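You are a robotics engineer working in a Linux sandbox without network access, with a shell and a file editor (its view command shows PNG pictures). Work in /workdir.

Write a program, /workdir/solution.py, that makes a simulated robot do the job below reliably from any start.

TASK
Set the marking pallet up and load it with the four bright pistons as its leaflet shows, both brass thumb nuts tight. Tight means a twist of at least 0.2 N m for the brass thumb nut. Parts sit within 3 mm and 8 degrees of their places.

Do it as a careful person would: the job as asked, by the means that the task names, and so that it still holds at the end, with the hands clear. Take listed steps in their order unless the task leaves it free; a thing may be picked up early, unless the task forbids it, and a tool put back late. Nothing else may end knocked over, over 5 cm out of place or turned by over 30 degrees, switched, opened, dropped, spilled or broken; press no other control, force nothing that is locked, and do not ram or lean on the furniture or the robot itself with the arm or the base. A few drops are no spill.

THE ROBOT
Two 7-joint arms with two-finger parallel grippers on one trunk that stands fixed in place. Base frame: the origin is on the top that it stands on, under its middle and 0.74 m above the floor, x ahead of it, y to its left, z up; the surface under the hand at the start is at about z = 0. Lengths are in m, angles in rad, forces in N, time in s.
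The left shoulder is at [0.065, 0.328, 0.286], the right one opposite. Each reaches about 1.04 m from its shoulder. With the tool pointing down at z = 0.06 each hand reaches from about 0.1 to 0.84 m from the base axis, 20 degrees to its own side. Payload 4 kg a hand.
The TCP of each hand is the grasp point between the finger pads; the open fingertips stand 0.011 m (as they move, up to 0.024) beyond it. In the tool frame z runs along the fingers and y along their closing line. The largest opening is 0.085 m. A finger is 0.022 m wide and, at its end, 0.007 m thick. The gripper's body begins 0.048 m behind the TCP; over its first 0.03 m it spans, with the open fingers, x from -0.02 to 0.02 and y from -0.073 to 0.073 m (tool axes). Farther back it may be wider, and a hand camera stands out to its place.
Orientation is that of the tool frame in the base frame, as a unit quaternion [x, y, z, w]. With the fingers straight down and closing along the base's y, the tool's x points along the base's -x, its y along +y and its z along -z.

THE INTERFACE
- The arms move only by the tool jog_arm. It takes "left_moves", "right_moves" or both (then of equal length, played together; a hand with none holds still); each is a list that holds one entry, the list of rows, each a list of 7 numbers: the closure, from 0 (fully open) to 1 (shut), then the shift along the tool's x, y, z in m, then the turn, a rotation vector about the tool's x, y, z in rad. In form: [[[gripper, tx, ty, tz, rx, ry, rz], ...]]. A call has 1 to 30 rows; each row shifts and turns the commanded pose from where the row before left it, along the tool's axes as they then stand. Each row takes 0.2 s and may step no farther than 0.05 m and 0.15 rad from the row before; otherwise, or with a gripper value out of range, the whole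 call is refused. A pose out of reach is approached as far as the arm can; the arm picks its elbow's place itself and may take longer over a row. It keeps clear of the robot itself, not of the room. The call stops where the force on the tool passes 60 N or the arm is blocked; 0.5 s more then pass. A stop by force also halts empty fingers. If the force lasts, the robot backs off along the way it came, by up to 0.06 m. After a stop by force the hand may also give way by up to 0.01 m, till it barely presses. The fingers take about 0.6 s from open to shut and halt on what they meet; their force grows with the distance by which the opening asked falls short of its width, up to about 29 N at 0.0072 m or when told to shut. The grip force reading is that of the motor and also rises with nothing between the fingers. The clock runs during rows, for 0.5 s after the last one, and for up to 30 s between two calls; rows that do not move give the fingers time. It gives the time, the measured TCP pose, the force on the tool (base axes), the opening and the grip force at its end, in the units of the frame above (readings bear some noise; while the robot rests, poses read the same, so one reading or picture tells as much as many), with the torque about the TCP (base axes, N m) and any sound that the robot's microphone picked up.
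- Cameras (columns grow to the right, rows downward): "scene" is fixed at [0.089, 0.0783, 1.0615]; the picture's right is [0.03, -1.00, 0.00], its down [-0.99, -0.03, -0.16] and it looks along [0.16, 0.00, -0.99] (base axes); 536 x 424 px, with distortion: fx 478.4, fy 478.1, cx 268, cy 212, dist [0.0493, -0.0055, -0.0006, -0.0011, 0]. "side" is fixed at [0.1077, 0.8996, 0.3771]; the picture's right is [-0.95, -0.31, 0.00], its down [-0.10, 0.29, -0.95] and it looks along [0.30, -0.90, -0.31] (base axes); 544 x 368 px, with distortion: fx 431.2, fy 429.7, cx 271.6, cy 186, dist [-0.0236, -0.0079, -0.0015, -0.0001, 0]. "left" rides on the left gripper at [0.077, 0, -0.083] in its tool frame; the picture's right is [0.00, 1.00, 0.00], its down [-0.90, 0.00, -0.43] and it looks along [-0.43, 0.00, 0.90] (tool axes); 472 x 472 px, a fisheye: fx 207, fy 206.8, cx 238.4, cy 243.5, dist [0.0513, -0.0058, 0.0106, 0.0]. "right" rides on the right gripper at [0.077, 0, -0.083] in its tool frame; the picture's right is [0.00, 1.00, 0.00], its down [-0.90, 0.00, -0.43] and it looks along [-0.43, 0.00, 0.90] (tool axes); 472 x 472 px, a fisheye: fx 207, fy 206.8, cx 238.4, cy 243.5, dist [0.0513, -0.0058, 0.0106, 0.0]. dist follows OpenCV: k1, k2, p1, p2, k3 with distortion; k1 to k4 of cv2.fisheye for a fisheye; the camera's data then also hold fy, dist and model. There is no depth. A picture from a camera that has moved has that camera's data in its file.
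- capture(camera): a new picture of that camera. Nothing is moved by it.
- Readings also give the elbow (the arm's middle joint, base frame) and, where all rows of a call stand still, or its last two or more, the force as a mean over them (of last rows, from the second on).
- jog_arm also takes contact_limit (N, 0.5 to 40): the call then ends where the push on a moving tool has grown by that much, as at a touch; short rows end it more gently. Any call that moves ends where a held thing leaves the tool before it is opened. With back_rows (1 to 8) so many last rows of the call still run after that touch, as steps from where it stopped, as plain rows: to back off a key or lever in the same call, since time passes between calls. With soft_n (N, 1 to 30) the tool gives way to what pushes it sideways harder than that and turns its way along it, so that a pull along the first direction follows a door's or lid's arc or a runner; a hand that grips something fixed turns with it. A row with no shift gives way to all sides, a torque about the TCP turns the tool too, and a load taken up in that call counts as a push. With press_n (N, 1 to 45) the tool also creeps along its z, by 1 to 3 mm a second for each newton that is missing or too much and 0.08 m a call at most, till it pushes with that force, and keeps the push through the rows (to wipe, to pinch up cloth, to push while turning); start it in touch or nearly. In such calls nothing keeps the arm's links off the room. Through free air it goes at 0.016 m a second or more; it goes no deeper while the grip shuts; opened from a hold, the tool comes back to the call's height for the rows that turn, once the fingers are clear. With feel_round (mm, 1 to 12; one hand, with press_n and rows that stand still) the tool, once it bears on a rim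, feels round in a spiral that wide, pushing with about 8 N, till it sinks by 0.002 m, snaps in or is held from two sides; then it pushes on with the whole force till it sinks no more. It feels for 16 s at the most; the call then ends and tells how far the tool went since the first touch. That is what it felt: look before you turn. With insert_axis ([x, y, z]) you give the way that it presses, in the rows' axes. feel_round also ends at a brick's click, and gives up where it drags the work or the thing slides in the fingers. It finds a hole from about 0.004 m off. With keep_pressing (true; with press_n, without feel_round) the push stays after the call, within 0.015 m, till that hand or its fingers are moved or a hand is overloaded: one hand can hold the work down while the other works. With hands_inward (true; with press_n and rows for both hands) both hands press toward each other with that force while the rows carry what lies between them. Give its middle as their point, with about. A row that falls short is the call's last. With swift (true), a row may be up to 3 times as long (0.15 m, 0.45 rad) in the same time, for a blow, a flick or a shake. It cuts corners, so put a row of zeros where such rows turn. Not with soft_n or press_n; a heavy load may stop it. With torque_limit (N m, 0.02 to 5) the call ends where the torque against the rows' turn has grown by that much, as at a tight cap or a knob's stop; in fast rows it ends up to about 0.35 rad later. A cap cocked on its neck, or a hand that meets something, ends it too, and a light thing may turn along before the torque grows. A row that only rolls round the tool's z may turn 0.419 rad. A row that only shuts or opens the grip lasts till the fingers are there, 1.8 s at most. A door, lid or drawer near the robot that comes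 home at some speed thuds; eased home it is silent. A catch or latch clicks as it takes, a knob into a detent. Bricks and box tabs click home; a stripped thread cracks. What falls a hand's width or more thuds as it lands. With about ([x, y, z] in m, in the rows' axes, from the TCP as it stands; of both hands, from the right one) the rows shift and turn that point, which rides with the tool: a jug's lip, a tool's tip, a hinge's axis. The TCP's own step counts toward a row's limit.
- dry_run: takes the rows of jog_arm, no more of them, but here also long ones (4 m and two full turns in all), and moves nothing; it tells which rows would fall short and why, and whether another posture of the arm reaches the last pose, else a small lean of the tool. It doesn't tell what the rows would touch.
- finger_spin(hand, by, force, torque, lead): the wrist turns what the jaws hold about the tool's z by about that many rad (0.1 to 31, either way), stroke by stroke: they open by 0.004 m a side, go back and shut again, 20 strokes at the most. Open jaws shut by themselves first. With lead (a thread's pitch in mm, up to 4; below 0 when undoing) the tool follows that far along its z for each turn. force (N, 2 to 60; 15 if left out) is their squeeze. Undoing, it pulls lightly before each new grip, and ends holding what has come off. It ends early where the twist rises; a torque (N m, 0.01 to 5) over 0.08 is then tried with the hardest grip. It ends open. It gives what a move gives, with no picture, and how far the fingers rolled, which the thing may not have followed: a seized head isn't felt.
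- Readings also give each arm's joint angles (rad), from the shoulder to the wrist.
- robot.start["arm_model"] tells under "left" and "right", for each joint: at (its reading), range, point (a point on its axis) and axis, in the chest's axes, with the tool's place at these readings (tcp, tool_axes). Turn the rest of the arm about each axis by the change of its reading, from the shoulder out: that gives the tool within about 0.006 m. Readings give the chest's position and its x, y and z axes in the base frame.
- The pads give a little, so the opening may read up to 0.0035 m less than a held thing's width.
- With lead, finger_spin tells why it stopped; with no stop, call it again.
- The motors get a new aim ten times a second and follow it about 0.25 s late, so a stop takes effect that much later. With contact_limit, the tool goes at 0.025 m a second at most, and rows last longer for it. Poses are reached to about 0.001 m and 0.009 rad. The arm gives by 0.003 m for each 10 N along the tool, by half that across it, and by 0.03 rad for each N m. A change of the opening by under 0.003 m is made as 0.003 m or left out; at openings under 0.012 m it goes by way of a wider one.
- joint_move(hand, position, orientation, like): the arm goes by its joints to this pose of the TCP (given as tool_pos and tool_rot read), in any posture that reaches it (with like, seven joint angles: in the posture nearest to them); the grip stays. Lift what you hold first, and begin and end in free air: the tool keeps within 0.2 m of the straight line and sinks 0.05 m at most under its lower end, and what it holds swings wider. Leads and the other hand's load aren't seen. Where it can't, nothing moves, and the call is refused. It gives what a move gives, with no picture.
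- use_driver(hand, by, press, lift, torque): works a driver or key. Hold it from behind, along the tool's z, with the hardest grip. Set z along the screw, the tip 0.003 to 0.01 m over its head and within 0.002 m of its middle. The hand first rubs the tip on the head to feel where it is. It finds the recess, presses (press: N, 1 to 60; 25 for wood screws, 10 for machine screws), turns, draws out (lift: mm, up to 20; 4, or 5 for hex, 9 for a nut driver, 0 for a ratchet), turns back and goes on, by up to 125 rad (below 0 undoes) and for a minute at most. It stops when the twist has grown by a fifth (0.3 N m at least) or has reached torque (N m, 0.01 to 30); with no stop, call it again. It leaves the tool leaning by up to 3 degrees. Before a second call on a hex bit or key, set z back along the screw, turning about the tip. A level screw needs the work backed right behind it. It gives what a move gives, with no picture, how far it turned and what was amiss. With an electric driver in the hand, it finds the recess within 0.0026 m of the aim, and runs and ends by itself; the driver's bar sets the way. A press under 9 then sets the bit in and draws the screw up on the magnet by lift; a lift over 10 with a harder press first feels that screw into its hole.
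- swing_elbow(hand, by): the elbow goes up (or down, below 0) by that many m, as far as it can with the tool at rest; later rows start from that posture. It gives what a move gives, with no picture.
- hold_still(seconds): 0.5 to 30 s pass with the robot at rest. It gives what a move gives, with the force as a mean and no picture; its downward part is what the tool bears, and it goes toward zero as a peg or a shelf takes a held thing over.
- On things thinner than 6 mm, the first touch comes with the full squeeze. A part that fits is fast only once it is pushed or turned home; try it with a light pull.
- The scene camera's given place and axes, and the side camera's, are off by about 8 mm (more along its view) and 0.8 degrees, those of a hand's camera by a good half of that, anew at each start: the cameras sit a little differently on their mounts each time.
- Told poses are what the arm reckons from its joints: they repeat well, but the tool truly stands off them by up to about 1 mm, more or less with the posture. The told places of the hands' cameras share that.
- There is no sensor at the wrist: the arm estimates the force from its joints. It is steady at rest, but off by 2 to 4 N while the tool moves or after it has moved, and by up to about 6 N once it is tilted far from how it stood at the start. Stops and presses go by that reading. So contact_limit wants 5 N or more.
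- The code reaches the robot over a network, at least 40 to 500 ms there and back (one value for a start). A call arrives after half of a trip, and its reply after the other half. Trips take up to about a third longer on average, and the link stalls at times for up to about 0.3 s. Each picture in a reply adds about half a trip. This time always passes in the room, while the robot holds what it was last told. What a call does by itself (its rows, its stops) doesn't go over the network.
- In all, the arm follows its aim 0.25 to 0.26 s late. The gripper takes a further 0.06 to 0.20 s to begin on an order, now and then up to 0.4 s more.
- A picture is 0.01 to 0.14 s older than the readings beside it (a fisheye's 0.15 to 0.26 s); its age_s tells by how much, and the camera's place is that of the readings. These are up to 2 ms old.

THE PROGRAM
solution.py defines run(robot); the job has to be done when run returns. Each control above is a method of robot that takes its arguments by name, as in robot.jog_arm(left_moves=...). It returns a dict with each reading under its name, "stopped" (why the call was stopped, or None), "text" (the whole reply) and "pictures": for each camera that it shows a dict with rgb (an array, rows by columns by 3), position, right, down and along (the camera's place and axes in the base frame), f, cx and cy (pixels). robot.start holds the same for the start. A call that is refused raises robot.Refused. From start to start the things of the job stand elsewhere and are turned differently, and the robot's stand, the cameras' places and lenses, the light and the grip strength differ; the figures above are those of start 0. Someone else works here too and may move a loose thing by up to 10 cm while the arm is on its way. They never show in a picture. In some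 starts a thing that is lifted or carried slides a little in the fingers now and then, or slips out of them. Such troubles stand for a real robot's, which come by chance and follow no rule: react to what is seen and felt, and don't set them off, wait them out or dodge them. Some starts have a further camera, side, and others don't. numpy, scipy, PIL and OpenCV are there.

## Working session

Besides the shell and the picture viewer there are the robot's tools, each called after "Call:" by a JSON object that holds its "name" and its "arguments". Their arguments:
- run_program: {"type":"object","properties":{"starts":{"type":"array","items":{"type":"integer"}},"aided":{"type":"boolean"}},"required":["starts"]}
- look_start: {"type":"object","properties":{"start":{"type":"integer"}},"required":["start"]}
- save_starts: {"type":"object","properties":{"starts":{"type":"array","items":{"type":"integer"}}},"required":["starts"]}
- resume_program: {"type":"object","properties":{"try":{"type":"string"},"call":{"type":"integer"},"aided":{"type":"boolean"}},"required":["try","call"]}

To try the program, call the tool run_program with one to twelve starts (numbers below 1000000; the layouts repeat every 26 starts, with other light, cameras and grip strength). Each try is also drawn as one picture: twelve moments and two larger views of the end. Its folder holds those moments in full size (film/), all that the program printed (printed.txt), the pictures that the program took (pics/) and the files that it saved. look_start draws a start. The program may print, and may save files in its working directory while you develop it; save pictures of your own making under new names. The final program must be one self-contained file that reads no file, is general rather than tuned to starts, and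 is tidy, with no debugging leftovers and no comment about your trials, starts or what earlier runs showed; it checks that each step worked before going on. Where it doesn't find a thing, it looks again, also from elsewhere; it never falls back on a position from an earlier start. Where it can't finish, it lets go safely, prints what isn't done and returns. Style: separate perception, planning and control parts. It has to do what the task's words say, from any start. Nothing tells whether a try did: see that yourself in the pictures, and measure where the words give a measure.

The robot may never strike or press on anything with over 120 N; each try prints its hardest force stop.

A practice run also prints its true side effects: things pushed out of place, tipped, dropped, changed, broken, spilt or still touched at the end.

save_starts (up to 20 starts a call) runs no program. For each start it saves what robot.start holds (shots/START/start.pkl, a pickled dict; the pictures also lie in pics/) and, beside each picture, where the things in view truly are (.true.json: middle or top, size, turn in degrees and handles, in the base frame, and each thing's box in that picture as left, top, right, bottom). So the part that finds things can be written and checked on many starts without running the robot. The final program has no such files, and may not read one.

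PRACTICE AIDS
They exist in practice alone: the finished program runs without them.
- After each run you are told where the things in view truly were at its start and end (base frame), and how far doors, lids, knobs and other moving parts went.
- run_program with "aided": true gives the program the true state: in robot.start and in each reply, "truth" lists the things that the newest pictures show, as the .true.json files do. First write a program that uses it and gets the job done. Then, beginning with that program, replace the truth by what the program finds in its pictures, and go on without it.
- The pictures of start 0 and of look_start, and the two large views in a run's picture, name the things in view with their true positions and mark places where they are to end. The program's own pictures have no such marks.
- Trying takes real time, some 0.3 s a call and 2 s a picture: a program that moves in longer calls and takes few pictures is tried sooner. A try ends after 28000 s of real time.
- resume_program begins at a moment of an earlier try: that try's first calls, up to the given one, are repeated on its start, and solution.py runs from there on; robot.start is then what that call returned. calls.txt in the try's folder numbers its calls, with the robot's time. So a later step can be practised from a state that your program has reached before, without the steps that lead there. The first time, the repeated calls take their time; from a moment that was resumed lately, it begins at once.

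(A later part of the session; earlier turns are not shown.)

```bash
cd /workdir; cat src/60_space.py src/65_planner.py
```

```text
# ======================================================================================
# Planning: free space, postures and routes
# ======================================================================================

SWIVELS = np.radians([0, -15, 15, -30, 30, -50, 50, -75, 75])
LEVERS = np.array([0.7, 0.7, 0.45, 0.55, 0.25, 0.33, 0.1])
LINK_RADII = np.array([0.066] * 4 + [0.06] * 5 + [0.05] * 2)
RAISED = np.array([0, 0.1, 0, 1.15, 0, 1.75, 0])
ROUTE_MARGIN, SIGHT = 0.014, 0.03


@functools.lru_cache(maxsize=None)
def hand_balls(opening, grain):
    """The hand as balls, from the fingertips back, with the sharp corners that meet things first."""
    hand = hand_solid(opening)
    corners = [(x * PAD_WIDTH / 2, y * (opening / 2 + out), fingertip(opening), 0)
               for x in (-1, 1) for y in (-1, 1) for out in (0, 0.007)]
    corners += [np.array(corner) * MM for corner in ((-37, 0, -86, 3), (37, 0, -86, 3), (93, 0, -75, 3))]
    body = np.vstack([hand.balls(grain), camera_mounts().balls(0.014), corners])
    return body[np.argsort(-body[:, 2])]


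def travel(a, b):
    """About how far the arm's farthest points go between two postures."""
    return norm((a - b) * LEVERS)


class Space:
    """What one arm has to keep clear of, and the postures and routes that do."""

    def __init__(self, chain, solid):
        self.chain, self.solid = chain, solid

    def hand_room(self, tools, body):
        """The clearance of balls that ride on the tool, for each of its poses."""
        room = np.full(tools.shape[:-2], SIGHT)
        for chunk in np.array_split(body, -(-len(body) // 48)):
            points = apply(tools, chunk[:, :3])
            near = self.solid.around(points, chunk[:, 3].max() + SIGHT)
            room = np.minimum(room, (near.distance(points) - chunk[:, 3]).min(axis=-1))
        return room

    def arm_room(self, q, body):
        """The clearance of the links from the room, and of the hand from the upper arm."""
        shoulder, elbow, wrist, tool = (v[..., None, :] if v.shape[-1] == 3 else v for v in self.chain.joints(q))
        back = apply(tool, [-0.17 * Z])
        points = np.concatenate([a + np.array(shares)[:, None] * (b - a) for a, b, shares in (
            (shoulder, elbow, (0.45, 0.63, 0.82, 1)), (elbow, wrist, (0.2, 0.4, 0.6, 0.8, 1)),
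            (wrist, back, (0.5, 1)))], axis=-2)
        room = (self.solid.around(points, 0.1).distance(points) - LINK_RADII).min(axis=-1)
        hand, upper = apply(tool, body[:, :3]) - shoulder, elbow - shoulder
        share = np.clip(np.sum(hand * upper, axis=-1) / self.chain.upper ** 2, 0, 1)
        own = norm(hand - share[..., None] * upper) - body[:, 3] - LINK_RADII[0]
        return np.minimum(room, own.min(axis=-1))

    def room(self, q, body):
        return np.minimum(self.arm_room(q, body), self.hand_room(self.chain.tool(q), body))

    def postures(self, tools, *onward):
        """For each pose the easiest posture and its cost, and those at poses that follow from it."""
        body = hand_balls(0.04, 0.02)
        found = np.zeros((1 + len(onward), len(tools), 7))
        costs = np.full(len(tools), np.inf)
        reach = norm(tools[:, :3, 3] - self.chain.hand * tools[:, :3, 2] - self.chain.shoulder)
        possible = (reach > 0.235) & (reach < self.chain.upper + self.chain.fore - 0.004)
        for swivel in SWIVELS:
            todo = np.nonzero(possible & (costs > swivel ** 2 + 0.25))[0]
            if not len(todo):
                break
            q, good = self.chain.solve(tools[todo], swivel)
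            chain = [q]
            for goals in onward:
                there, miss = self.chain.refine(q, goals[todo], 4)
                good &= (miss < MM) & (np.abs(there - q).max(axis=-1) < 1.0)
                chain.append(there)
            chain = np.array(chain)
            slack = self.chain.slack(chain).min(axis=0)
            room = self.arm_room(chain, body).min(axis=0)
            cost = (swivel ** 2 + np.sum(ramp(slack, 0.25, 0.0) ** 2, axis=-1)
                    + ramp(chain[..., 3].min(axis=0), 0.6, 0.1) + ramp(room, SIGHT, 0.0))
            better = good & (slack.min(axis=-1) > 0.04) & (room > 0.004) & (cost < costs[todo])
            costs[todo[better]], found[:, todo[better]] = cost[better], chain[:, better]
        return costs, *found

    def route(self, start, goal, body):
        """Postures between which straight moves of the joints are free, or None."""
        ends = np.array([start, goal])
        end_room = self.room(ends, body)

        def is_free(q):
            away = np.stack([travel(q, end) for end in ends], axis=-1)
            return self.room(q, body) > np.minimum(ROUTE_MARGIN, (end_room - 2 * MM + 0.05 * away).min(axis=-1))

        nodes, verdicts = ends, {}
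        for vias in self.detours(ends):
            vias = vias[(self.chain.slack(vias).min(axis=-1) > 0.05) & is_free(vias)]
            nodes = np.vstack([nodes, vias[:40]])
            lengths = travel(nodes[:, None], nodes) + 0.05
            for edge, free in verdicts.items():
                lengths[edge] = lengths[edge[::-1]] = lengths[edge] if free else np.inf
            for _ in range(80):
                reached, previous = dijkstra(lengths, indices=1, return_predecessors=True)
                if np.isinf(reached[0]):
                    break
                path = [0]
                while path[-1] != 1:
                    path.append(int(previous[path[-1]]))
                for edge in zip(path, path[1:]):
                    if edge not in verdicts:
                        a, b = nodes[list(edge)]
                        steps = np.linspace(a, b, 3 + int(np.abs(a - b) @ LEVERS / 0.025))
                        verdicts[edge] = verdicts[edge[::-1]] = is_free(steps).all()
                    if not verdicts[edge]:
                        lengths[edge] = lengths[edge[::-1]] = np.inf
                        break
                else:
                    return nodes[path[1:]]
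        return None

    def detours(self, ends):
        """Ever wilder postures to pass through: the straight way lifted, then drawn in, then any."""
        line = np.linspace(*ends, 5)
        tools = self.chain.tool(line)
        yield np.vstack([self.chain.refine(line, shifted(tools, lift * Z))[0] for lift in (0.03, 0.07, 0.13, 0.22)])
        yield np.vstack([line + share * (RAISED - line) * [0, 1, 1, 1, 1, 1, 0] for share in (0.4, 0.7, 1)])
        chance = np.random.default_rng(0)
        for spread in (0.25, 0.5, 0.8, 1.1):
            yield ends[0] + chance.random((120, 1)) * (ends[1] - ends[0]) + chance.normal(0, spread, (120, 7))
# ======================================================================================
# Planning: grasps and viewpoints
# ======================================================================================

YAWS = np.radians(np.arange(0, 360, 15))
CARRY_HEIGHT, HOVER = 0.12, 0.07
PLAY, LEAST_ROOM = 0.009, 0.0012
REGRASP, ARM_CHANGE, AWKWARD, UNTRIED = 2.0, 3.0, 8.0, 40.0
LEVELLEST = math.radians(100)    # the least angle between the fingers and straight up


def lean_cost(angle):
    return 0.5 * (angle / math.radians(25)) ** 2 + 5 * ramp(np.degrees(angle), 61, 80)


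@dataclass(eq=False)
class Grasp:
    """A pose of the tool in a part's axes."""

    cost: float
    grip: Grip
    tool: np.ndarray


def pad_fits(grip, pitch):
    """The grasps at one pitch in which the pads cover a good part of a grip's faces."""
    across = np.linspace(-1, 1, 9) * min(grip.length / 2, 0.45 * PAD_WIDTH)
    face, below = (np.stack(np.broadcast_arrays(across[:, None], 0, heights), axis=-1).reshape(-1, 3)
                   for heights in (np.linspace(-0.5, 0.5, 12) * grip.height,
                                   -grip.height / 2 - np.linspace(0.6, 8, 6) * MM))
    tip, matrix = fingertip(grip.width), turn(Y, math.radians(pitch)) @ TOOL_DOWN
    asides, depths = (v.ravel() for v in np.meshgrid([0, -3.5, 3.5, -7, 7, -10, 10], np.r_[-2:5:0.5, 5:14]))
    tools = pose((np.outer(depths * MM - tip, Z) - np.outer(asides * MM, X)) @ matrix.T, matrix)
    covered, too_low = (np.mean((np.abs(p[..., 0]) < PAD_WIDTH / 2) & (p[..., 2] < tip), axis=1)
                        for p in (apply(inverse(tools), points) for points in (face, below)))
    good = (covered > (0.2 if grip.length and abs(pitch) > 30 else 0.42)) & ((too_low == 0) | (abs(pitch) >= 90))
    costs = grip.cost + 2.5 * (1 - covered) + 3.3 * ramp(covered, 0.42, 0.2) + 0.012 * asides ** 2 - 0.002 * depths
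    return [Grasp(cost, grip, grip.frame @ tool) for cost, tool in zip(costs[good], tools[good])]


@functools.lru_cache(maxsize=None)
def grasps_of(kind):
    """For each grip and pitch, the grasps that keep the hand clear of the part itself, the best first."""
    own, found = Space(None, kind.model.solid + kind.model.solid.moved(flat_pose(0, 0, 0, np.pi))), []
    for grip in kind.grips:
        for pitch in sorted({sign * pitch for pitch in grip.pitches for sign in (-1, 1)} - {-180}):
            grasps = sorted(pad_fits(grip, pitch), key=lambda grasp: grasp.cost)
            if grasps:
                room = own.hand_room(np.array([grasp.tool for grasp in grasps]), hand_balls(grip.width + PLAY, 0))
                found.append(list(itertools.compress(grasps, room > LEAST_ROOM)))
    return [grasps for grasps in found if grasps]


def approaches(part, grip):
    """Turns of a grasp about the part's axis, skews that the fingers take out as they shut, and costs."""
    kind, frame = part.kind, part.frame
    yaws, rolls = YAWS if kind.is_round else YAWS[::12], [0.0]
    if kind.is_round and 0.2 < tilt_of(frame) < 2.9:
        yaws = yaws + math.atan2(frame[2, 1], frame[2, 0])
    elif not kind.symmetry:
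        yaws = yaws - yaw_of(frame)
    elif kind in SPIGOTS and grip is kind.grips[0] and apply(frame, kind.model.hull)[:, 2].min() < 5 * MM:
        rolls = np.radians([0, -7, 7, -14, 14])
    yaws, rolls = (v.ravel() for v in np.meshgrid(yaws, rolls))
    bore_hidden = np.abs(np.cos(yaws)) * (kind in PISTONS and not part.fallen)
    return (pose(matrix=turn(Z, yaws)), pose(grip.centre) @ pose(matrix=turn(X, rolls)) @ pose(-grip.centre),
            1.5 * bore_hidden + 50 * rolls ** 2)


def reachable_grasps(part):
    """For each grip and pitch, some unlike grasps that come from above and stay over what the part rests on."""
    floor, found = max(apply(part.frame, part.kind.model.hull)[:, 2].min() - 2 * MM, LEAST_ROOM), []
    for grasps in grasps_of(part.kind):
        spins, skews, _ = approaches(part, grasps[0].grip)
        tools = part.frame @ skews @ spins @ np.array([grasp.tool for grasp in grasps])[:, None]
        body = hand_balls(grasps[0].grip.width + PLAY, 0)
        tips = apply(tools, body[body[:, 3] == 0, :3])[..., 2].min(axis=-1)
        chosen = []
        for grasp in itertools.compress(grasps, ((tips > floor) & (tilt_of(tools) > LEVELLEST)).any(axis=1)):
            if all(norm((grasp.tool - other.tool)[:3, 3]) > 2.4 * MM for other in chosen):
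                chosen.append(grasp)
        found.append(chosen)
    return found


def squared(grip, hold):
    """How a part sits in the tool's axes once the pads have turned and centred it."""
    across = grip.frame[:3, 1] * (hold[1, :3] @ grip.frame[:3, 1]) if grip.length else hold[1, :3] * [1, 1, 0]
    centre = apply(hold, grip.centre)
    return shifted(turned(hold, swing(hold[:3, :3] @ unit(across), Y), centre), -centre[1] * Y)


def aversion(tools, shunned):
    """The cost of poses that are much like some that did not work."""
    costs = np.zeros(len(tools))
    for tool in shunned:
        alike = np.sum(tools[:, :3, :3] * tool[:3, :3], axis=(1, 2)) > 1 + 2 * math.cos(0.4)
        costs += 5.0 * (alike & (norm(tools[:, :3, 3] - tool[:3, 3]) < 0.02))
    return costs


def shallowness(part, grip, tools):
    """The cost of pads that hardly reach below the middle of a round part that lies on its side."""
    if grip.length or abs(part.frame[2, 2]) > 0.7:
        return 0.0
    corners = apply(tools, [(side * PAD_WIDTH / 2, 0, fingertip(grip.width)) for side in (-1, 1)])
    return 8 * ramp(apply(part.frame, grip.centre)[2] - corners[..., 2].min(axis=-1), 0.003, 0.0005)


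def least_lift(kind):
    return max(kind.entry + 0.008, 0.03)


def carry_lift(kind, frame):
    """How far a part in this pose has to rise to be carried."""
    return max(CARRY_HEIGHT - apply(frame, kind.model.hull)[:, 2].min(), 0.04)


@dataclass
class Target:
    """Poses that all put a part at one of its places, or on the bench with the cost of going on from there."""

    frames: np.ndarray
    goal: np.ndarray = None
    cost: float = 0.0

    def tools(self, kind, holds):
        """The tool's poses for each hold; where a round part's turn doesn't matter, it isn't heeded."""
        if kind.is_round and (self.goal is None or not kind.symmetry):
            across = np.where(np.abs(holds[:, 1, 2:3]) < 0.7, holds[:, 1], holds[:, 0])
            holds = holds @ pose(matrix=turn(Z, -np.arctan2(across[:, 0], across[:, 1])))
        return self.frames @ inverse(holds)[:, None]


def place_target(kind, pallet, goal):
    yaws = np.arange(kind.symmetry) * 2 * np.pi / kind.symmetry if kind.symmetry else YAWS
    return Target(pallet @ goal @ pose(matrix=turn(Z, yaws)), goal)


def stances(part):
    """The turns in which a part may be put on the bench: ever less upright, and at last as it lies."""
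    kind, tilt = part.kind, tilt_of(part.frame)
    tilts = [0] + [lower for lower in (TIPPING, 90) if lower in kind.falls and (lower < 90 or tilt > 2)]
    turns = [turn(Y if kind.is_round else -X, math.radians(lower)) for lower in tilts]
    return turns + [turn(Y, tilt) if kind.is_round else part.frame[:3, :3]]


def bench_targets(kind, spots, tipped):
    """The different ways of putting a part, turned like this, at some spots of the bench."""
    if kind.is_round and abs(tipped[2, 2]) > 0.99:
        ways = [turn(Z, YAWS) @ tipped]
    else:
        twins = turn(Z, YAWS[::12] if kind.symmetry != 1 else YAWS[:1])
        ways = [turn(Z, yaw) @ tipped @ twins for yaw in YAWS[:24 // kind.symmetry if tipped[2, 2] == 1 else 24:3]]
    height = -(kind.model.hull @ tipped[2]).min()
    return [Target(pose(spot + height * Z - turns @ kind.model.middle * [1, 1, 0], turns), cost=UNTRIED)
            for spot in spots for turns in ways]


@dataclass
class Station:
    """A pose of the tool at a part, the posture from which it gets there, and the part in the tool's axes."""

    tool: np.ndarray
    entry: np.ndarray
    cost: float
    target: Target
    grip: Grip
    hold: np.ndarray


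class Planner:
    """Chooses how one arm takes, puts and views things."""

    def __init__(self, chain, solid, posture):
        self.space, self.posture = Space(chain, solid), posture

    def stations(self, width, tools, entries, *onward):
        """Costs of working at these poses, and the postures at their entries."""
        costs, postures = np.full(len(tools), np.inf), np.zeros((len(tools), 7))
        body, tilts = hand_balls(width + PLAY, 0), tilt_of(tools)
        lowest = apply(tools, body[body[:, 3] > 0.01, :3])[..., 2].min(axis=-1)
        todo = np.nonzero((lowest > 0.01) & (tilts > LEVELLEST))[0]
        room = self.space.hand_room(tools[todo], body) if len(todo) else np.zeros(0)
        todo, room = todo[room > LEAST_ROOM], room[room > LEAST_ROOM]
        if len(todo):
            cost, _, postures[todo], *_ = self.space.postures(*(poses[todo] for poses in (tools, entries, *onward)))
            todo, room, cost = (values[np.isfinite(cost)] for values in (todo, room, cost))
        if len(todo):
            ends = np.array([poses[todo] for poses in (entries, *onward)])
            free = self.space.hand_room(ends, hand_balls(width + PLAY, 0.012)).min(axis=0)
            for share in (0.15, 0.35, 0.65):
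                room = np.minimum(room, self.space.hand_room(ends + (1 - share) * (tools[todo] - ends), body).min(axis=0))
            cost += lean_cost(np.pi - tilts[todo]) + ramp(room, 0.008, 0) + ramp(free, SIGHT, 0)
            costs[todo] = np.where((free > 0) & (room > LEAST_ROOM), cost, np.inf)
        return costs, postures

    def drops(self, kind, grip, holds, targets):
        """For each hold and each pose of some targets: the cost, the tool's pose, the entry and the target."""
        tools = np.concatenate([target.tools(kind, holds) for target in targets], axis=1)
        owners = [target for target in targets for _ in target.frames]
        lifts = np.concatenate([[carry_lift(kind, t.frames[0]) * Z] * len(t.frames) for t in targets])
        costs, postures = self.stations(grip.width, tools.reshape(-1, 4, 4), shifted(tools, lifts).reshape(-1, 4, 4))
        costs = costs.reshape(tools.shape[:2]) + [target.cost for target in owners]
        return costs, tools, postures.reshape(*costs.shape, 7), owners

    def placing(self, kind, grip, hold, targets, shunned=()):
        """The best way to put a part, held in this pose of the tool's axes, at one of some targets."""
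        (costs,), (tools,), (postures,), owners = self.drops(kind, grip, hold[None], targets)
        costs += 0.5 * travel(postures, self.posture) + aversion(tools, shunned)
        i = np.argmin(costs)
        return Station(tools[i], postures[i], costs[i], owners[i], grip, hold) if np.isfinite(costs[i]) else None

    def grasps_for(self, part, targets):
        """The best two grasps of each grip and pitch with which a part can be put at one of some targets."""
        kind = part.kind
        spins = pose(matrix=turn(Z, YAWS[:1] if not kind.symmetry else YAWS[:12] if kind.is_round else YAWS[::12]))

        def serves(grasp):
            return np.isfinite(self.drops(kind, grasp.grip, inverse(spins @ grasp.tool), targets)[0]).any()

        return [list(itertools.islice(filter(serves, grasps[:5]), 2)) for grasps in reachable_grasps(part)]

    def picking(self, part, targets, grasps, shunned=(), limit=np.inf):
        """The best way to take a part so that it can then be put at one of some targets."""
        kind, best = part.kind, None
        ways_in = {grip: approaches(part, grip) for grip in kind.grips}
        tilts = tilt_of(np.array([part.frame] + [target.frames[0] for target in targets]))
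        options = []
        for grasp in itertools.chain(*grasps):
            leans = np.abs(np.pi - tilt_of(grasp.tool) - tilts)
            leaning = np.where(leans < np.pi - LEVELLEST + 0.25, lean_cost(leans), np.inf)
            options.append((grasp.cost + leaning[0] + leaning[1:] + [t.cost + 0.3 for t in targets], grasp))
        for least, grasp in sorted(options, key=lambda option: option[0].min()):
            hopeful = list(itertools.compress(targets, least < limit))
            if not hopeful:
                break
            spins, skews, extra = ways_in[grasp.grip]
            tools = part.frame @ skews @ spins @ grasp.tool
            costs, postures = self.stations(grasp.grip.width, tools, tools @ pose(-HOVER * Z),
                                            shifted(tools, least_lift(kind) * Z))
            costs += grasp.cost + extra + 0.3 * travel(postures, self.posture) + 3 * tools[:, 2, 1] ** 2
            costs += aversion(tools, shunned) + shallowness(part, grasp.grip, tools)
            usable = [i for i in np.argsort(costs)[:48 // len(hopeful[0].frames)] if costs[i] < limit]
            if usable:
                holds = inverse(spins[usable] @ grasp.tool)
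                totals, _, ends, owners = self.drops(kind, grasp.grip, holds, hopeful)
                totals += costs[usable, None] + 0.3 * travel(postures[usable, None], ends)
                i, j = np.unravel_index(np.argmin(totals), totals.shape)
                if totals[i, j] < limit:
                    limit = totals[i, j]
                    best = Station(tools[usable[i]], postures[usable[i]], limit, owners[j], grasp.grip, holds[i])
        return best

    def spinning(self, seat):
        """The best pose from which to spin a nut down to its seat: the most upright one."""
        grasp = min(itertools.chain(*grasps_of(NUT)), key=lambda grasp: grasp.cost - tilt_of(grasp.tool))
        rim = pose(grasp.grip.centre)
        for lean in np.radians([0, 2, 4, 6, 8, 11]):
            leans = turn(Z, YAWS[::3]) @ turn(X, lean) @ turn(Z, -YAWS[::3]) if lean else np.eye(3)[None]
            turns = pose(matrix=leans[:, None] @ turn(Z, YAWS[::2])).reshape(-1, 4, 4)
            tools = seat @ rim @ turns @ inverse(rim) @ grasp.tool
            costs, postures = self.stations(NUT.width, tools, shifted(tools, 0.05 * Z))
            costs += 20 * lean + travel(postures, self.posture)
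            if np.isfinite(costs.min()):
                i = np.argmin(costs)
                return Station(tools[i], postures[i], costs[i], None, grasp.grip, inverse(tools[i]) @ seat)
        return None

    def widest_opening(self, width, tool):
        """How far the fingers can be opened round a part without meeting its neighbours."""
        for play in (0.026, 0.02, 0.014):
            if self.space.hand_room(tool, hand_balls(width + play, 0)) > 0.004:
                return width + play
        return width + PLAY

    def vantage(self, point, distance, yaw=None, pitch=0.0, bearing=(0.0, 0.0)):
        """A posture that shows a point, near a wished yaw and pitch of the tool and at a bearing in its x and y."""
        yaws, pitches, scales = (v.ravel() for v in np.meshgrid(
            YAWS, np.radians([0, -15, 15, -30, 30, -45, 45]), [1, 1.3]))
        matrices = turn(Z, yaws) @ turn(Y, pitches) @ TOOL_DOWN
        eyes = point - matrices @ unit([*np.tan(bearing), 1]) * (distance * scales)[:, None]
        tools = pose(eyes - matrices @ HAND_CAMERA, matrices)
        wishes = 6 * (pitches - pitch) ** 2 + 3 * (scales - 1) + (0 if yaw is None else 2 * wrap(yaws - yaw) ** 2)
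        wishes += 20 * np.maximum(0, self.space.chain.shoulder[0] + 0.08 - tools[:, 0, 3])
        wishes[self.space.hand_room(tools, hand_balls(FULL_OPENING, 0.014)) < ROUTE_MARGIN] = np.inf
        order = [i for i in np.argsort(wishes) if np.isfinite(wishes[i])
                 and self.space.solid.entry(eyes[i], point) > 1 - 0.07 / distance]
        for chunk in np.array_split(order, len(order) // 48 + 1):
            if len(chunk):
                costs, postures = self.space.postures(tools[chunk])
                costs += wishes[chunk] + 0.8 * travel(postures, self.posture)
                if np.isfinite(costs.min()):
                    return postures[np.argmin(costs)]
        return None


def rest_posture(chain, solid):
    """A posture that holds an arm high and out to its own side."""
    bearings = math.copysign(1, chain.shoulder[1]) * np.radians([50, 35, 65, 20, 0])
    postures = (RAISED + [(bearing, lean, 0, 0, 0, 0, 0) for lean in (0, 0.2) for bearing in bearings]) * chain.sense
    room = Space(chain, solid).room(postures, hand_balls(FULL_OPENING, 0.014))
    return postures[np.argmax(np.minimum(room, 0.025))]


def spare_spots(scene, part, chains, stand):
    """Free places on the bench, within easy reach, where a part can be stood to be gripped anew."""
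    cells = scene.ground.bare_spots()
    things = scene.obstacles(part)[1:]
    room = np.minimum(things.distance(cells + 0.01 * Z), things.distance(cells + 0.1 * Z) - 0.03)
    reach = np.min([np.abs(norm((cells - chain.shoulder)[:, :2]) - 0.45) for chain in chains], axis=0)
    girth = norm(part.kind.model.hull[:, :2]).max()
    costs = 40 * np.maximum(0, girth + 0.045 - room) + 30 * reach ** 2 + norm(cells - scene.pallet[:3, 3])
    costs += 8 * np.maximum(0, 0.25 - stand.distance(cells + 0.05 * Z))
    costs[room < girth + 0.008] = np.inf
    spots = []
    while len(spots) < 4 and np.isfinite(costs.min(initial=np.inf)):
        cell = cells[np.argmin(costs)]
        spots.append(cell)
        costs[norm(cells - cell) < 0.1] = np.inf
    return spots
```

```bash
cd /workdir; cat src/70_arm.py src/75_scout.py
```

```text
# ======================================================================================
# Control: the arms
# ======================================================================================

LEG, SHORT_LEG = 1.1, 0.09


class Trouble(Exception):
    """A step did not go as planned; it may go better when tried again."""


class Arm:
    """One arm's readings and moves, and what it holds."""

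    def __init__(self, rig, side, start):
        self.rig, self.side = rig, side
        self.chain = Chain(start["arm_model"][side], start["chest position"])
        self.read(start)
        self.aim, self.closure = self.tool, 0.0
        self.mount = self.rest = self.kind = self.grip = self.hold = None

    def read(self, reply):
        turn_now = Rotation.from_quat(reply[self.side + "_tool_rot"]).as_matrix()
        self.tool = pose(reply[self.side + "_tool_pos"], turn_now)
        self.posture = np.array(reply[self.side + "_joint angles"], float)
        self.force = np.array(reply[self.side + "_ft_force"], float)
        self.torque = np.array(reply[self.side + "_torque"], float)
        self.opening = float(reply[self.side + "_opening"])

    def solid(self, posture=None):
        if posture is None:
            return arm_solid(self.chain, self.posture) + (hand_solid(self.opening) + camera_mounts()).moved(self.tool)
        hand = hand_solid(FULL_OPENING) + camera_mounts()
        return arm_solid(self.chain, posture) + hand.moved(self.chain.tool(posture))

    def facing(self, point):
        """The yaw that points from this arm's base to a point."""
        return math.atan2(*(point - self.chain.shoulder)[1::-1])

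    def load(self):
        return self.kind.model.solid.moved(self.hold) if self.kind else Solid()

    def balls(self):
        return np.vstack([hand_balls(round(self.opening, 3), 0.012), self.load().balls(0.008)])

    def has_lost_load(self):
        width = self.grip.width if self.kind else 0.0
        return self.opening < min(width - 0.004, 0.6 * width + 0.01)

    def play(self, rows, **options):
        """Plays rows of shifts and turns; gives why they were stopped, if they were."""
        for first in range(0, len(rows), 30):
            moves = [[[self.closure, *map(float, row)] for row in rows[first:first + 30]]]
            reply = self.rig.call("jog_arm", **{self.side + "_moves": moves}, **options)
            if reply["stopped"] or "commanded pose" in reply["text"] or "press_n" in options:
                self.aim = self.tool
                return reply["stopped"] or "the pose was not reached"
        return None

    def jog(self, goal, step=0.03, spin=0.12, pause=0, **options):
        """Goes straight to a pose; gives why it was stopped, if it was."""
        distance, angle = gap(self.aim, goal)
        way = between(self.aim, goal, np.linspace(0, 1, 2 + int(max(distance / step, angle / spin))))
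        rows = [(*move[:3, 3], *rotvec(move[:3, :3])) for move in inverse(way[:-1]) @ way[1:]]
        start, self.aim = self.aim, goal
        stopped = self.play(rows + [np.zeros(6)] * pause, **options)
        if stopped and "row's line" in stopped and distance > MM:
            self.aim = between(start, goal, (self.tool - start)[:3, 3] @ (goal - start)[:3, 3] / distance ** 2)
        return stopped

    def rise(self, height, **options):
        stopped = self.jog(shifted(self.aim, height * Z), **options)
        if height > 0.02 and gap(self.aim, self.tool)[0] > 1.4 * MM:
            self.aim = self.tool
        return stopped

    def set_opening(self, opening):
        self.closure = float(np.clip(1 - opening / FULL_OPENING, 0, 1))
        self.play([np.zeros(6)])

    def follow(self, route):
        """Goes by the joints from posture to posture; tells whether it got there."""
        for posture in route:
            legs = 1 + int(np.abs(posture - self.posture)[:6].max() / LEG)
            if not all(self.move_joints(leg) for leg in np.linspace(self.posture, posture, legs + 1)[1:]):
                return False
        return True

    def move_joints(self, posture, splits=4):
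        """One straight move of the joints. If it is refused it is made in halves, and the last bit by rows."""
        tool = self.chain.tool(posture)
        try:
            stopped = self.rig.call(
                "joint_move", hand=self.side, position=tool[:3, 3].tolist(), like=posture.tolist(),
                orientation=Rotation.from_matrix(tool[:3, :3]).as_quat().tolist())["stopped"]
            self.aim = self.tool if stopped else tool
        except Trouble:
            if travel(posture, self.posture) > SHORT_LEG:
                halves = ((self.posture + posture) / 2, posture)
                return splits > 0 and all(self.move_joints(half, splits - 1) for half in halves)
            stopped = self.jog(tool, step=0.01, contact_limit=12)
        elbows = self.chain.joints(np.array([posture, self.posture]))[1]
        return not stopped and norm(elbows[0] - elbows[1]) < 0.07 and gap(self.tool, tool)[0] < 0.012

    def feel_for_hole(self, force, radius):
        """Presses the held part straight down and feels round till it sinks."""
        self.play([np.zeros(6)] * 2, press_n=force, feel_round=radius / MM, insert_axis=(-self.tool[2, :3]).tolist())

    def spin(self, angle, torque, pitch):
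        """Screws what lies between the fingers on; tells whether it came to a stop."""
        reply = self.rig.call("finger_spin", hand=self.side, by=angle, force=15, torque=torque, lead=pitch)
        self.aim, self.closure = self.tool, 1 - self.opening / FULL_OPENING
        return "twist" in reply["text"]

    def make_room_to_roll(self, angle):
        """Rolls the open hand back if its last joint is too near its limit to roll on by an angle."""
        if self.posture[6] + angle > self.chain.high[6] - 0.1:
            self.jog(self.aim @ flat_pose(0, 0, 0, -angle))


class Rig:
    """The robot: passes calls on, keeps the arms' readings and takes pictures."""

    def __init__(self, robot):
        self.robot = robot
        self.arms = [Arm(self, side, robot.start) for side in ("left", "right")]
        self.stand = stand_solid([arm.chain for arm in self.arms])

    def call(self, name, **arguments):
        try:
            reply = getattr(self.robot, name)(**arguments)
        except self.robot.Refused as refusal:
            raise Trouble(f"the robot refused {name}: {refusal}") from refusal
        for arm in self.arms:
            arm.read(reply)
        return reply

    def other(self, arm):
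        return next(other for other in self.arms if other is not arm)

    def view(self, picture):
        body = self.stand + joined(arm.solid() for arm in self.arms)
        return View(picture, body[body.distances(np.array(picture["position"], float)) > 0.012])

    def capture(self, camera):
        return self.view(self.robot.capture(camera=camera)["pictures"][camera])

    def look(self, arm):
        view = self.capture(arm.side)
        if arm.mount is not None:
            view.frame, view.trust = view.told @ arm.mount, 1
        return view
# ======================================================================================
# Control: getting about and looking
# ======================================================================================

CALIBRATION_VIEWS = ((0.36, 0, 0, (0, 0)), (0.25, -70, 0, (0, 22)), (0.19, -150, 0, (-12, 0)),
                     (0.25, 0, -15, (10, 0)), (0.25, 70, 0, (0, -22)))
INSPECTION_VIEWS = ((0.24, 0, 0, (0, 24)), (0.24, 0, 0, (0, -24)))
PLAIN_BORE = 0.6


class Scout:
    """Takes the arms through free space, and keeps the scene up to date from their cameras."""

    def __init__(self, robot):
        self.rig, self.scene = Rig(robot), Scene()
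        self.cameras = list(robot.start["pictures"])
        self.first_views = [self.rig.view(picture) for picture in robot.start["pictures"].values()]
        self.arm = None

    def planner(self, arm, but=None):
        other = self.rig.other(arm)
        solid = self.scene.obstacles(but) + self.rig.stand + other.solid(other.rest)
        return Planner(arm.chain, solid, arm.posture)

    def reach(self, arm, posture):
        """Takes an arm to a posture by a free route; tells whether it got there."""
        for _ in range(3):
            solid = self.scene.obstacles() + self.rig.stand + self.rig.other(arm).solid()
            route = Space(arm.chain, solid).route(arm.posture, posture, arm.balls())
            if route is not None and arm.follow(route):
                return True
            self.check_load(arm)
            if arm.tool[2, 3] < 2 * CARRY_HEIGHT:
                arm.rise(0.03, step=0.005, contact_limit=12)
            elif route is None:
                break
        return False

    def go(self, arm, posture):
        if not self.reach(arm, posture):
            raise Trouble("found no way for the arm")
        self.check_load(arm)

    def check_load(self, arm):
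        if arm.has_lost_load():
            kind, arm.kind = arm.kind, None
            self.scene.expect_change(arm.tool[:3, 3], kind)
            raise Trouble(f"the {kind.name} slipped out of the fingers")

    def park(self, arm):
        if travel(arm.posture, arm.rest) > 0.1:
            self.go(arm, arm.rest)

    def employ(self, arm):
        """Clears the way for one arm, and measures its camera if that is still to do."""
        self.park(self.rig.other(arm))
        if arm.mount is None:
            self.calibrate(arm)
        self.arm = arm

    def view_from(self, arm, point, distance, **wishes):
        """A picture of a point, or None if the arm can't get where it would show it."""
        posture = self.planner(arm).vantage(point, distance, **wishes)
        if posture is None or not self.reach(arm, posture):
            return None
        arm.set_opening(FULL_OPENING)
        return self.rig.look(arm)

    def look_at(self, point, distance, focus=None, **wishes):
        view = self.view_from(self.arm, point, distance, **wishes)
        if view:
            self.scene.update(view, focus if focus and self.scene.in_sight(view, focus) else None)

    def find_bore(self, piston):
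        """Looks at a standing piston from the sides, first where its pin bore seems to be, till that shows plainly."""
        facing = self.arm.facing(piston.middle)
        for side in facing + np.radians([45, -45, 90, 0, 70]):
            if piston.bore >= PLAIN_BORE or piston.fallen or piston not in self.scene.parts:
                return
            side = yaw_of(piston.frame) + np.pi / 2 if piston.bore > 0 else side
            turns = {sign: wrap(side - sign * math.radians(70) - facing, np.pi) for sign in (-1, 1)}
            sign = min(turns, key=lambda sign: abs(turns[sign]))
            self.look_at(piston.middle, 0.2, piston, yaw=facing + turns[sign], bearing=np.radians([-20, sign * 45]))

    def pallet_views(self, arm, layout, offset=0.0):
        """Pictures of the pallet from distances, yaws, pitches and bearings; yaw 0 faces away from the arm."""
        centre = self.scene.pallet[:3, 3]
        views = [self.view_from(arm, centre, distance, yaw=arm.facing(centre) + offset + math.radians(yaw),
                                pitch=math.radians(pitch), bearing=np.radians(bearing))
                 for distance, yaw, pitch, bearing in layout]
        return [view for view in views if view]

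    def calibrate(self, arm):
        """Measures a hand's camera on the pallet, and the pallet with it."""
        scene = self.scene
        for offset in (0.0, 0.5, -0.5):
            views = self.pallet_views(arm, CALIBRATION_VIEWS, offset)
            if len(views) < 3:
                continue
            pallet = scene.pallet if scene.views else levelled(find_pallet(views[0]).frame)
            mount, fit = calibrate([(view, view.blockers + scene.solids()) for view in views], pallet)
            if fit.support > 0.7:
                break
        else:
            raise Trouble(f"the {arm.side} hand's camera could not be measured")
        arm.mount = mount
        scene.set_pallet(fit.frame)
        for view in views:
            view.trust = 1
        if not scene.views:
            scene.read_layout(self.first_views + views)
        for view in views:
            scene.update(view)

    def find_layout(self):
        """Finds the pallet; where the arms may hide it, they are drawn up and aside for another look."""
        self.scene.read_layout(self.first_views)
        for _ in range(2):
            if self.scene.pallet is None:
                for arm in self.rig.arms:
                    arm.jog(shifted(arm.aim, [0, math.copysign(0.1, arm.chain.shoulder[1]), 0.04]), contact_limit=12)
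                self.first_views = [self.rig.capture(camera) for camera in self.cameras]
                self.scene.read_layout(self.first_views)
        if self.scene.pallet is None:
            raise Trouble("found no pallet")

    def survey(self):
        """Finds the pallet, the kit board and all the parts."""
        scene = self.scene
        self.find_layout()
        for arm in self.rig.arms:
            arm.rest = rest_posture(arm.chain, scene.obstacles() + self.rig.stand)
        self.employ(min(self.rig.arms, key=lambda arm: -arm.chain.shoulder[1] * scene.middle()[1]))
        if scene.kit is not None:
            for along in (0.1, -0.06):
                self.look_at(scene.kit[:3, 3] + along * X, 0.26)
        self.search(STEPS, scene.middle())

    def search(self, kinds, near):
        """Follows hints and looks over the bench, from a point outward, till none of some kinds is missing."""
        scene, spots, checked = self.scene, self.scene.ground.spots, []
        wanted = (scene.obstacles()[1:].distance(spots + 0.03 * Z) > 0) & (self.rig.stand.distance(spots) > 0.01)
        wanted &= (spots[..., 1] < scene.bench_end) & (spots[..., 1] > scene.bench_end - 0.9)
        while missing := [kind for kind in kinds if scene.missing(kind)]:
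            hints = [hint for hint in scene.hints(missing, near) if all(norm(hint[0] - p) > 0.04 for p in checked)]
            if hints:
                point, part = hints[0]
                checked.append(point)
                self.look_at(point, 0.17, part)
            elif (spot := scene.ground.next_search(wanted, near)) is not None:
                self.look_at(spot, 0.27)
            else:
                return

    def inspect(self):
        """Looks at the pallet from two sides, and checks that what was seated still is."""
        square = wrap(yaw_of(self.scene.pallet) + np.pi / 2 - self.arm.facing(self.scene.pallet[:3, 3]), np.pi)
        views = self.pallet_views(self.arm, INSPECTION_VIEWS, square)
        for view in views:
            self.scene.follow_pallet(view)
        self.scene.check_seated(views)
        for view in views:
            self.scene.update(view)
```

```bash
cd /workdir; cat src/80_handler.py src/90_job.py
```

```text
# ======================================================================================
# Control: taking and putting parts
# ======================================================================================


class Handler:
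    """Takes parts and puts them down, and checks each move by sight and by feel."""

    def __init__(self, scout):
        self.scout, self.rig, self.scene = scout, scout.rig, scout.scene
        self.shunned = []

    # ---- where a part can go ----

    def place_targets(self, part):
        """The open places for a part on which no other part lies."""
        kind, strays = part.kind, joined(other.solid for other in self.scene.strays() if other is not part)
        targets = [place_target(kind, self.scene.pallet, goal) for goal in self.scene.open_goals(kind)]
        return [t for t in targets if strays.distance(apply(t.frames[0], kind.model.hull)).min() > 0]

    def bench_targets(self, part, stance):
        spots = spare_spots(self.scene, part, [arm.chain for arm in self.rig.arms], self.rig.stand)
        return bench_targets(part.kind, spots, stance)

    def stopovers(self, part, stance, onward):
        """Ways of putting a part on the bench in a stance, by the cost of going on to one of some targets."""
        targets = self.bench_targets(part, stance)
        if np.isclose(stance[2, 2], math.cos(math.radians(TIPPING))):
            return [Target(target.frames, cost=3 * REGRASP) for target in targets]
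        for arm in self.rig.arms if targets else ():
            planner, extra = self.scout.planner(arm, part), REGRASP + ARM_CHANGE * (arm is not self.scout.arm)
            grasps = planner.grasps_for(Part(part.kind, targets[0].frames[0], STEADY), onward)
            for target in targets:
                station = planner.picking(Part(part.kind, target.frames[0], STEADY), onward, grasps,
                                          limit=min(target.cost, min(t.cost for t in targets) + AWKWARD) - extra)
                target.cost = station.cost + extra if station else target.cost
        return sorted(targets, key=lambda target: target.cost)

    def best_way(self, part, targets, best=None):
        """The cost, arm and grasp that bring a part to one of some targets, unless a better way is known."""
        for arm in sorted(self.rig.arms, key=lambda arm: arm is not self.scout.arm) if targets else ():
            extra = ARM_CHANGE * (arm is not self.scout.arm)
            station = self.scout.planner(arm, part).picking(
                part, targets, reachable_grasps(part), self.shunned, best[0] - extra if best else np.inf)
            best = (station.cost + extra, arm, station, targets) if station else best
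        return best

    def choose(self, part):
        """How to take a part: to its place if that can well be done, else to where it can be gripped anew.

        A fallen part may have to be put down several times: in the open, and then more nearly upright.
        A fallen piston is always stood up first, so that its bore can be found.
        """
        targets = self.place_targets(part)
        way = None if part.fallen and part.kind in PISTONS else self.best_way(part, targets)
        for i, stance in enumerate(stances(part) if targets else ()):
            if not way or way[0] > (UNTRIED if i else AWKWARD):
                stopovers = self.stopovers(part, stance, targets)
                way, targets = self.best_way(part, stopovers, way), targets + stopovers[:16]
        if not way:
            self.scout.look_at(part.middle, 0.17, part)
            self.scene.expect_change(self.scene.pallet[:3, 3], part.kind)
            raise Trouble(f"found no way to bring the {part.kind.name} to its place")
        return way[1:]

    # ---- taking ----

    def track(self, arm, part, planned, station, enough=np.inf):
        """Looks at a part again, and gives the station's pose moved along with it."""
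        kind = planned.kind
        self.scene.update(self.rig.look(arm), part, enough)
        if part.goal is not None:
            raise Trouble(f"the {kind.name} is in its place already")
        distance, angle = kind.mismatch(part.frame, planned.frame, kind.is_round and part.fallen)
        if part not in self.scene.parts or part.kind is not kind or distance > 0.007 or angle > 0.3:
            self.scene.expect_change(planned.middle, kind)
            raise Trouble(f"the {kind.name} is not where it was seen")
        return kind.twin(part.frame, planned.frame, kind.is_round) @ inverse(planned.frame) @ station.tool

    def grip(self, arm, part, planned, station, tool):
        """Brings the fingers round a part and shuts them."""
        kind, grip = part.kind, station.grip
        stopped = arm.jog(tool, step=0.005, pause=1, contact_limit=9)
        if stopped and gap(arm.tool, tool)[0] > 0.003:
            raise Trouble(f"the fingers met something on their way to the {kind.name}")
        tool = self.track(arm, part, planned, station, FAIR)
        if gap(tool, arm.aim)[0] > MM or gap(tool, arm.aim)[1] > 0.03:
            arm.jog(tool, step=0.003, contact_limit=9)
        hold = squared(grip, inverse(arm.tool) @ part.frame)
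        arm.set_opening(0)
        if abs(arm.opening - grip.width) > 0.004:
            self.scene.expect_change(part.middle, kind)
            part.since = self.scene.epoch
            arm.set_opening(max(arm.opening, grip.width) + PLAY)
            raise Trouble(f"the fingers did not shut on the {kind.name}")
        self.scene.parts.remove(part)
        arm.kind, arm.grip, arm.hold = kind, grip, hold

    def take(self, part):
        """Takes a part and lifts it; gives the targets at which it can be put."""
        planned = copy.copy(part)
        arm, station, targets = self.choose(part)
        self.scout.employ(arm)
        self.shunned.append(station.tool)
        self.scout.go(arm, station.entry)
        arm.set_opening(self.scout.planner(arm, part).widest_opening(station.grip.width, station.tool))
        tool = self.track(arm, part, planned, station)
        if not part.trusted:
            raise Trouble(f"what was taken for a {part.kind.name} does not look like one from near")
        hover = tool @ pose(-HOVER * Z)
        arm.jog(hover)
        try:
            self.grip(arm, part, planned, station, tool)
        except Trouble:
            arm.jog(hover)
            raise
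        self.shunned.clear()
        lift = max(least_lift(arm.kind), carry_lift(arm.kind, part.frame))
        if arm.chain.refine(arm.posture, shifted(arm.aim, (lift + 0.02) * Z), 8)[1] > MM:
            lift = least_lift(arm.kind)
        arm.rise(lift, step=0.015)
        self.scout.check_load(arm)
        return targets

    # ---- putting ----

    def measure_hold(self, arm):
        """Looks at the held part and the pallet in one picture."""
        self.scout.check_load(arm)
        view = self.rig.look(arm)
        fit = self.scene.find_held(view, arm.kind, arm.grip, arm.tool, arm.hold)
        if fit.support > 0.4:
            arm.hold = fit.frame
        view.blockers += arm.load().moved(arm.tool).grown(MM)
        self.scene.follow_pallet(view)
        return view

    def seat_pose(self, arm, station):
        """The tool's pose that has the held part at its target."""
        frame = station.tool @ station.hold
        if station.target.goal is not None:
            frame = arm.kind.twin(self.scene.pallet @ station.target.goal, frame)
        return frame @ inverse(arm.hold)

    def lower(self, arm, seat, slack):
        """Lets the held part down, feeling for the way in where it catches; tells whether it got near enough."""
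        for attempt in range(3):
            if attempt:
                arm.feel_for_hole(10, 0.003)
            arm.rise(seat[2, 3] - 0.002 - arm.aim[2, 3], step=0.003, contact_limit=8)
            self.scout.check_load(arm)
            if arm.tool[2, 3] - seat[2, 3] < slack:
                return True
        return False

    def swing_tab(self, arm, seat, offset):
        """Dips the held pin into a tab that lies off the pallet's hole, and draws it over that hole."""
        arm.jog(shifted(seat, offset + (PIN.entry + 0.002) * Z))
        if not self.lower(arm, seat, PIN.entry - TAB_HEIGHT * MM / 2):
            return False
        if arm.tool[2, 3] - seat[2, 3] > 0.005:
            arm.jog(shifted(arm.aim, MM * Z - offset), step=0.003)
        return True

    def insert(self, arm, station):
        """Lines the held part up over its target by sight and lets it down; tells whether it got there."""
        kind, goal = arm.kind, station.target.goal
        entry = 0.0 if goal is None else kind.entry
        seat = self.seat_pose(arm, station)
        arm.jog(shifted(seat, (arm.aim[2, 3] - seat[2, 3]) * Z))
        arm.jog(shifted(seat, (entry + 0.007) * Z), step=0.005, pause=1, contact_limit=12)
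        view = self.measure_hold(arm)
        seat = self.seat_pose(arm, station)
        if gap(arm.tool, shifted(seat, (entry + 0.007) * Z))[0] > 0.012:
            return False
        if goal is None:
            return self.lower(arm, shifted(seat, -0.004 * Z), np.inf)
        if kind is PIN:
            self.scene.follow_tab(view, goal)
        if kind is PIN and norm(offset := self.scene.tab_offset(goal)) > 0.8 * MM:
            if not self.swing_tab(arm, seat, offset):
                return False
        else:
            arm.jog(shifted(seat, (entry + 0.002) * Z))
        return self.lower(arm, shifted(seat, kind.proud * Z), 0.0025 if kind in PISTONS else 0.005)

    def bring(self, arm, targets):
        """Carries the held part to one of some targets; gives the station if it's ready to be let go there."""
        shunned = []
        for _ in range(4 if targets else 0):
            station = self.scout.planner(arm).placing(arm.kind, arm.grip, arm.hold, targets, shunned)
            if station is None:
                break
            if not self.scout.reach(arm, station.entry):
                shunned.append(station.tool)
                continue
            arm.play([np.zeros(6)])
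            self.measure_hold(arm)
            seat = self.seat_pose(arm, station)
            targets = [t if t.goal is None else place_target(arm.kind, self.scene.pallet, t.goal) for t in targets]
            if gap(seat, station.tool)[0] > 0.02 or gap(seat, station.tool)[1] > 0.2:
                continue
            height = arm.aim[2, 3]
            if self.insert(arm, station):
                return station
            arm.rise(max(0.0, height - arm.aim[2, 3]), step=0.012)
        return None

    def draw_back(self, arm, width):
        """Opens the fingers, lifts them clear and gives a picture of what they held."""
        arm.set_opening(max(arm.opening, width + PLAY))
        arm.rise(0.05, step=0.012, pause=1)
        return self.rig.look(arm)

    def let_go(self, arm, station):
        """Releases the held part, and looks whether it stays where it was put."""
        scene, kind, goal, frame = self.scene, arm.kind, station.target.goal, arm.tool @ arm.hold
        if goal is not None:
            frame = shifted(kind.twin(scene.pallet @ goal, frame, kind.symmetry == 1), kind.proud * Z)
        arm.kind = None
        view = self.draw_back(arm, arm.grip.width)
        part = scene.find_seated(view, kind, frame)
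        scene.parts.append(part)
        if kind is PIN and goal is not None:
            scene.follow_tab(view, goal)
        scene.notice_seated(part, DOUBTFUL)
        if part.goal is not None or part.score > SURE and scene.stud_under(part) is not None:
            scene.follow_pallet(view)
        else:
            scene.expect_change(frame[:3, 3], kind)
            scene.update(view, part)
        arm.rise(max(0.0, arm.chain.tool(station.entry)[2, 3] - arm.aim[2, 3]))

    def put(self, targets):
        """Puts the held part at one of some targets, or failing that on the bench."""
        arm = self.scout.arm
        station = self.bring(arm, targets)
        if station is None:
            self.put_aside(arm)
        else:
            self.let_go(arm, station)

    def put_aside(self, arm):
        """Puts the held part on a free spot of the bench, or failing that right where it is."""
        part = Part(arm.kind, arm.tool @ arm.hold, LEANING)
        tries = (self.bring(arm, self.bench_targets(part, stance)) for stance in stances(part))
        station = next(filter(None, tries), None)
        if station is None:
            arm.rise(-apply(arm.tool, arm.balls()[:, :3])[:, 2].min(), step=0.004, contact_limit=8)
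            station = Station(arm.tool, arm.posture, 0.0, Target(None), arm.grip, arm.hold)
        self.let_go(arm, station)

    # ---- the thumb nuts ----

    def felt_twist(self, arm):
        """Turns a nut a little with the hardest grip; its twist is what the wrist loses on letting go."""
        arm.set_opening(0)
        arm.jog(arm.aim @ flat_pose(0, 0, 0, 0.1))
        gripped = arm.torque[2]
        arm.set_opening(NUT.width + PLAY)
        return gripped - arm.torque[2]

    def screw_down(self, arm, tool):
        """Spins a nut down its stud and tightens it; tells whether it is felt to be tight.

        A leaning hand wanders off the nut as it spins, so it is set back on it more often.
        """
        stint = 15.0 if np.pi - tilt_of(tool) < 0.02 else 5.0
        for spun in np.arange(0, 80, stint):
            height = max(NUT.proud - spun / (2 * np.pi) * THREAD_PITCH * MM, MM)
            aim = shifted(tool @ flat_pose(0, 0, 0, yaw_of(inverse(tool) @ arm.aim)), height * Z)
            arm.set_opening(NUT.width + 2 * PLAY)
            if arm.jog(aim, step=0.005, contact_limit=9) and gap(arm.tool, aim)[0] > 0.004:
                return False
            if arm.spin(stint, 1.6 * TIGHT, THREAD_PITCH):
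                arm.make_room_to_roll(0.9)
                twists = []
                while len(twists) < 8 and max(twists, default=0) < 1.25 * TIGHT:
                    twists.append(self.felt_twist(arm))
                if max(twists) > TIGHT:
                    return True
        return False

    def tighten(self, nut):
        """Tightens a nut that sits on its stud; it counts once it is felt to be tight and seen to be down."""
        scene, seat = self.scene, self.scene.pallet @ self.scene.stud_under(nut)
        ways = [(arm, self.scout.planner(arm, nut).spinning(seat)) for arm in self.rig.arms]
        arm, station = min(((arm, station) for arm, station in ways if station), default=(None, None),
                           key=lambda way: way[1].cost + ARM_CHANGE * (way[0] is not self.scout.arm))
        if station is None:
            raise Trouble("found no way to turn the thumb nut")
        self.scout.employ(arm)
        self.scout.go(arm, station.entry)
        tight = self.screw_down(arm, station.tool)
        view = self.draw_back(arm, NUT.width + PLAY)
        seen = scene.find_seated(view, NUT, seat, nut)
        if tight:
            scene.claim_goal(seen)
        if seen.goal is None:
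            scene.expect_change(seat[:3, 3], NUT)
            scene.update(view, nut)
            raise Trouble("a thumb nut is not tight yet")
        vars(nut).update(vars(seen))
# ======================================================================================
# Control: the job
# ======================================================================================


class Job:
    """Works through the leaflet's steps in their order."""

    def __init__(self, robot):
        self.scout = Scout(robot)
        self.handler, self.scene = Handler(self.scout), self.scout.scene

    def find(self, kind):
        """The loose parts of a kind, the surest first; looks round where something may have changed."""
        scene, scout = self.scene, self.scout
        changed, scene.changed = scene.changed, None
        if changed is not None and norm(changed[:2] - scene.pallet[:2, 3]) < 0.2:
            scout.inspect()
        if scene.missing(kind):
            scene.ground.searched[:] = False
            if changed is not None:
                scout.look_at(changed, 0.22)
            scout.search([kind], scene.middle() if changed is None else changed)
        parts = [part for part in scene.loose(kind) if part.trusted or part.score > LIKELY and not part.fallen]
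        return sorted(parts, key=lambda part: (not part.trusted, part not in scene.strays(), -part.score))

    def advance(self, kind):
        """Brings one more part of a kind to its place, or nearer to it."""
        parts = self.find(kind)
        if self.scene.next_kind() is not kind:
            return
        if not parts:
            raise Trouble(f"found no {kind.name}")
        part = parts[0]
        if kind in PISTONS:
            self.scout.find_bore(part)
        if self.scene.stud_under(part) is not None:
            self.handler.tighten(part)
        elif part in self.scene.loose(kind):
            self.handler.put(self.handler.take(part))

    def work(self):
        """Each step gets some spare tries, and the pallet is inspected before the next one begins."""
        tries = {kind: 12 + 2 * len(kind.goals) for kind in STEPS}
        while (kind := self.scene.next_kind()) and tries[kind]:
            tries[kind] -= 1
            try:
                self.advance(kind)
                if not self.scene.open_goals(kind):
                    self.scout.inspect()
            except Trouble as trouble:
                print(trouble)
                self.free_hands()

    def free_hands(self):
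        for arm in self.scout.rig.arms:
            if arm.kind:
                with contextlib.suppress(Trouble):
                    self.handler.put_aside(arm)

    def finish(self):
        """Lets go, takes the hands away and reports."""
        self.free_hands()
        for arm in self.scout.rig.arms:
            if arm.rest is not None:
                with contextlib.suppress(Trouble):
                    self.scout.park(arm)
        undone = [f"{len(goals)} x {kind.name}" for kind in STEPS if (goals := self.scene.open_goals(kind))]
        print("Not done: " + ", ".join(undone) if undone else "The pallet is set up and loaded; both nuts are tight.")


def run(robot):
    job = Job(robot)
    try:
        job.scout.survey()
        job.work()
    except Trouble as trouble:
        print(trouble)
    job.finish()
```

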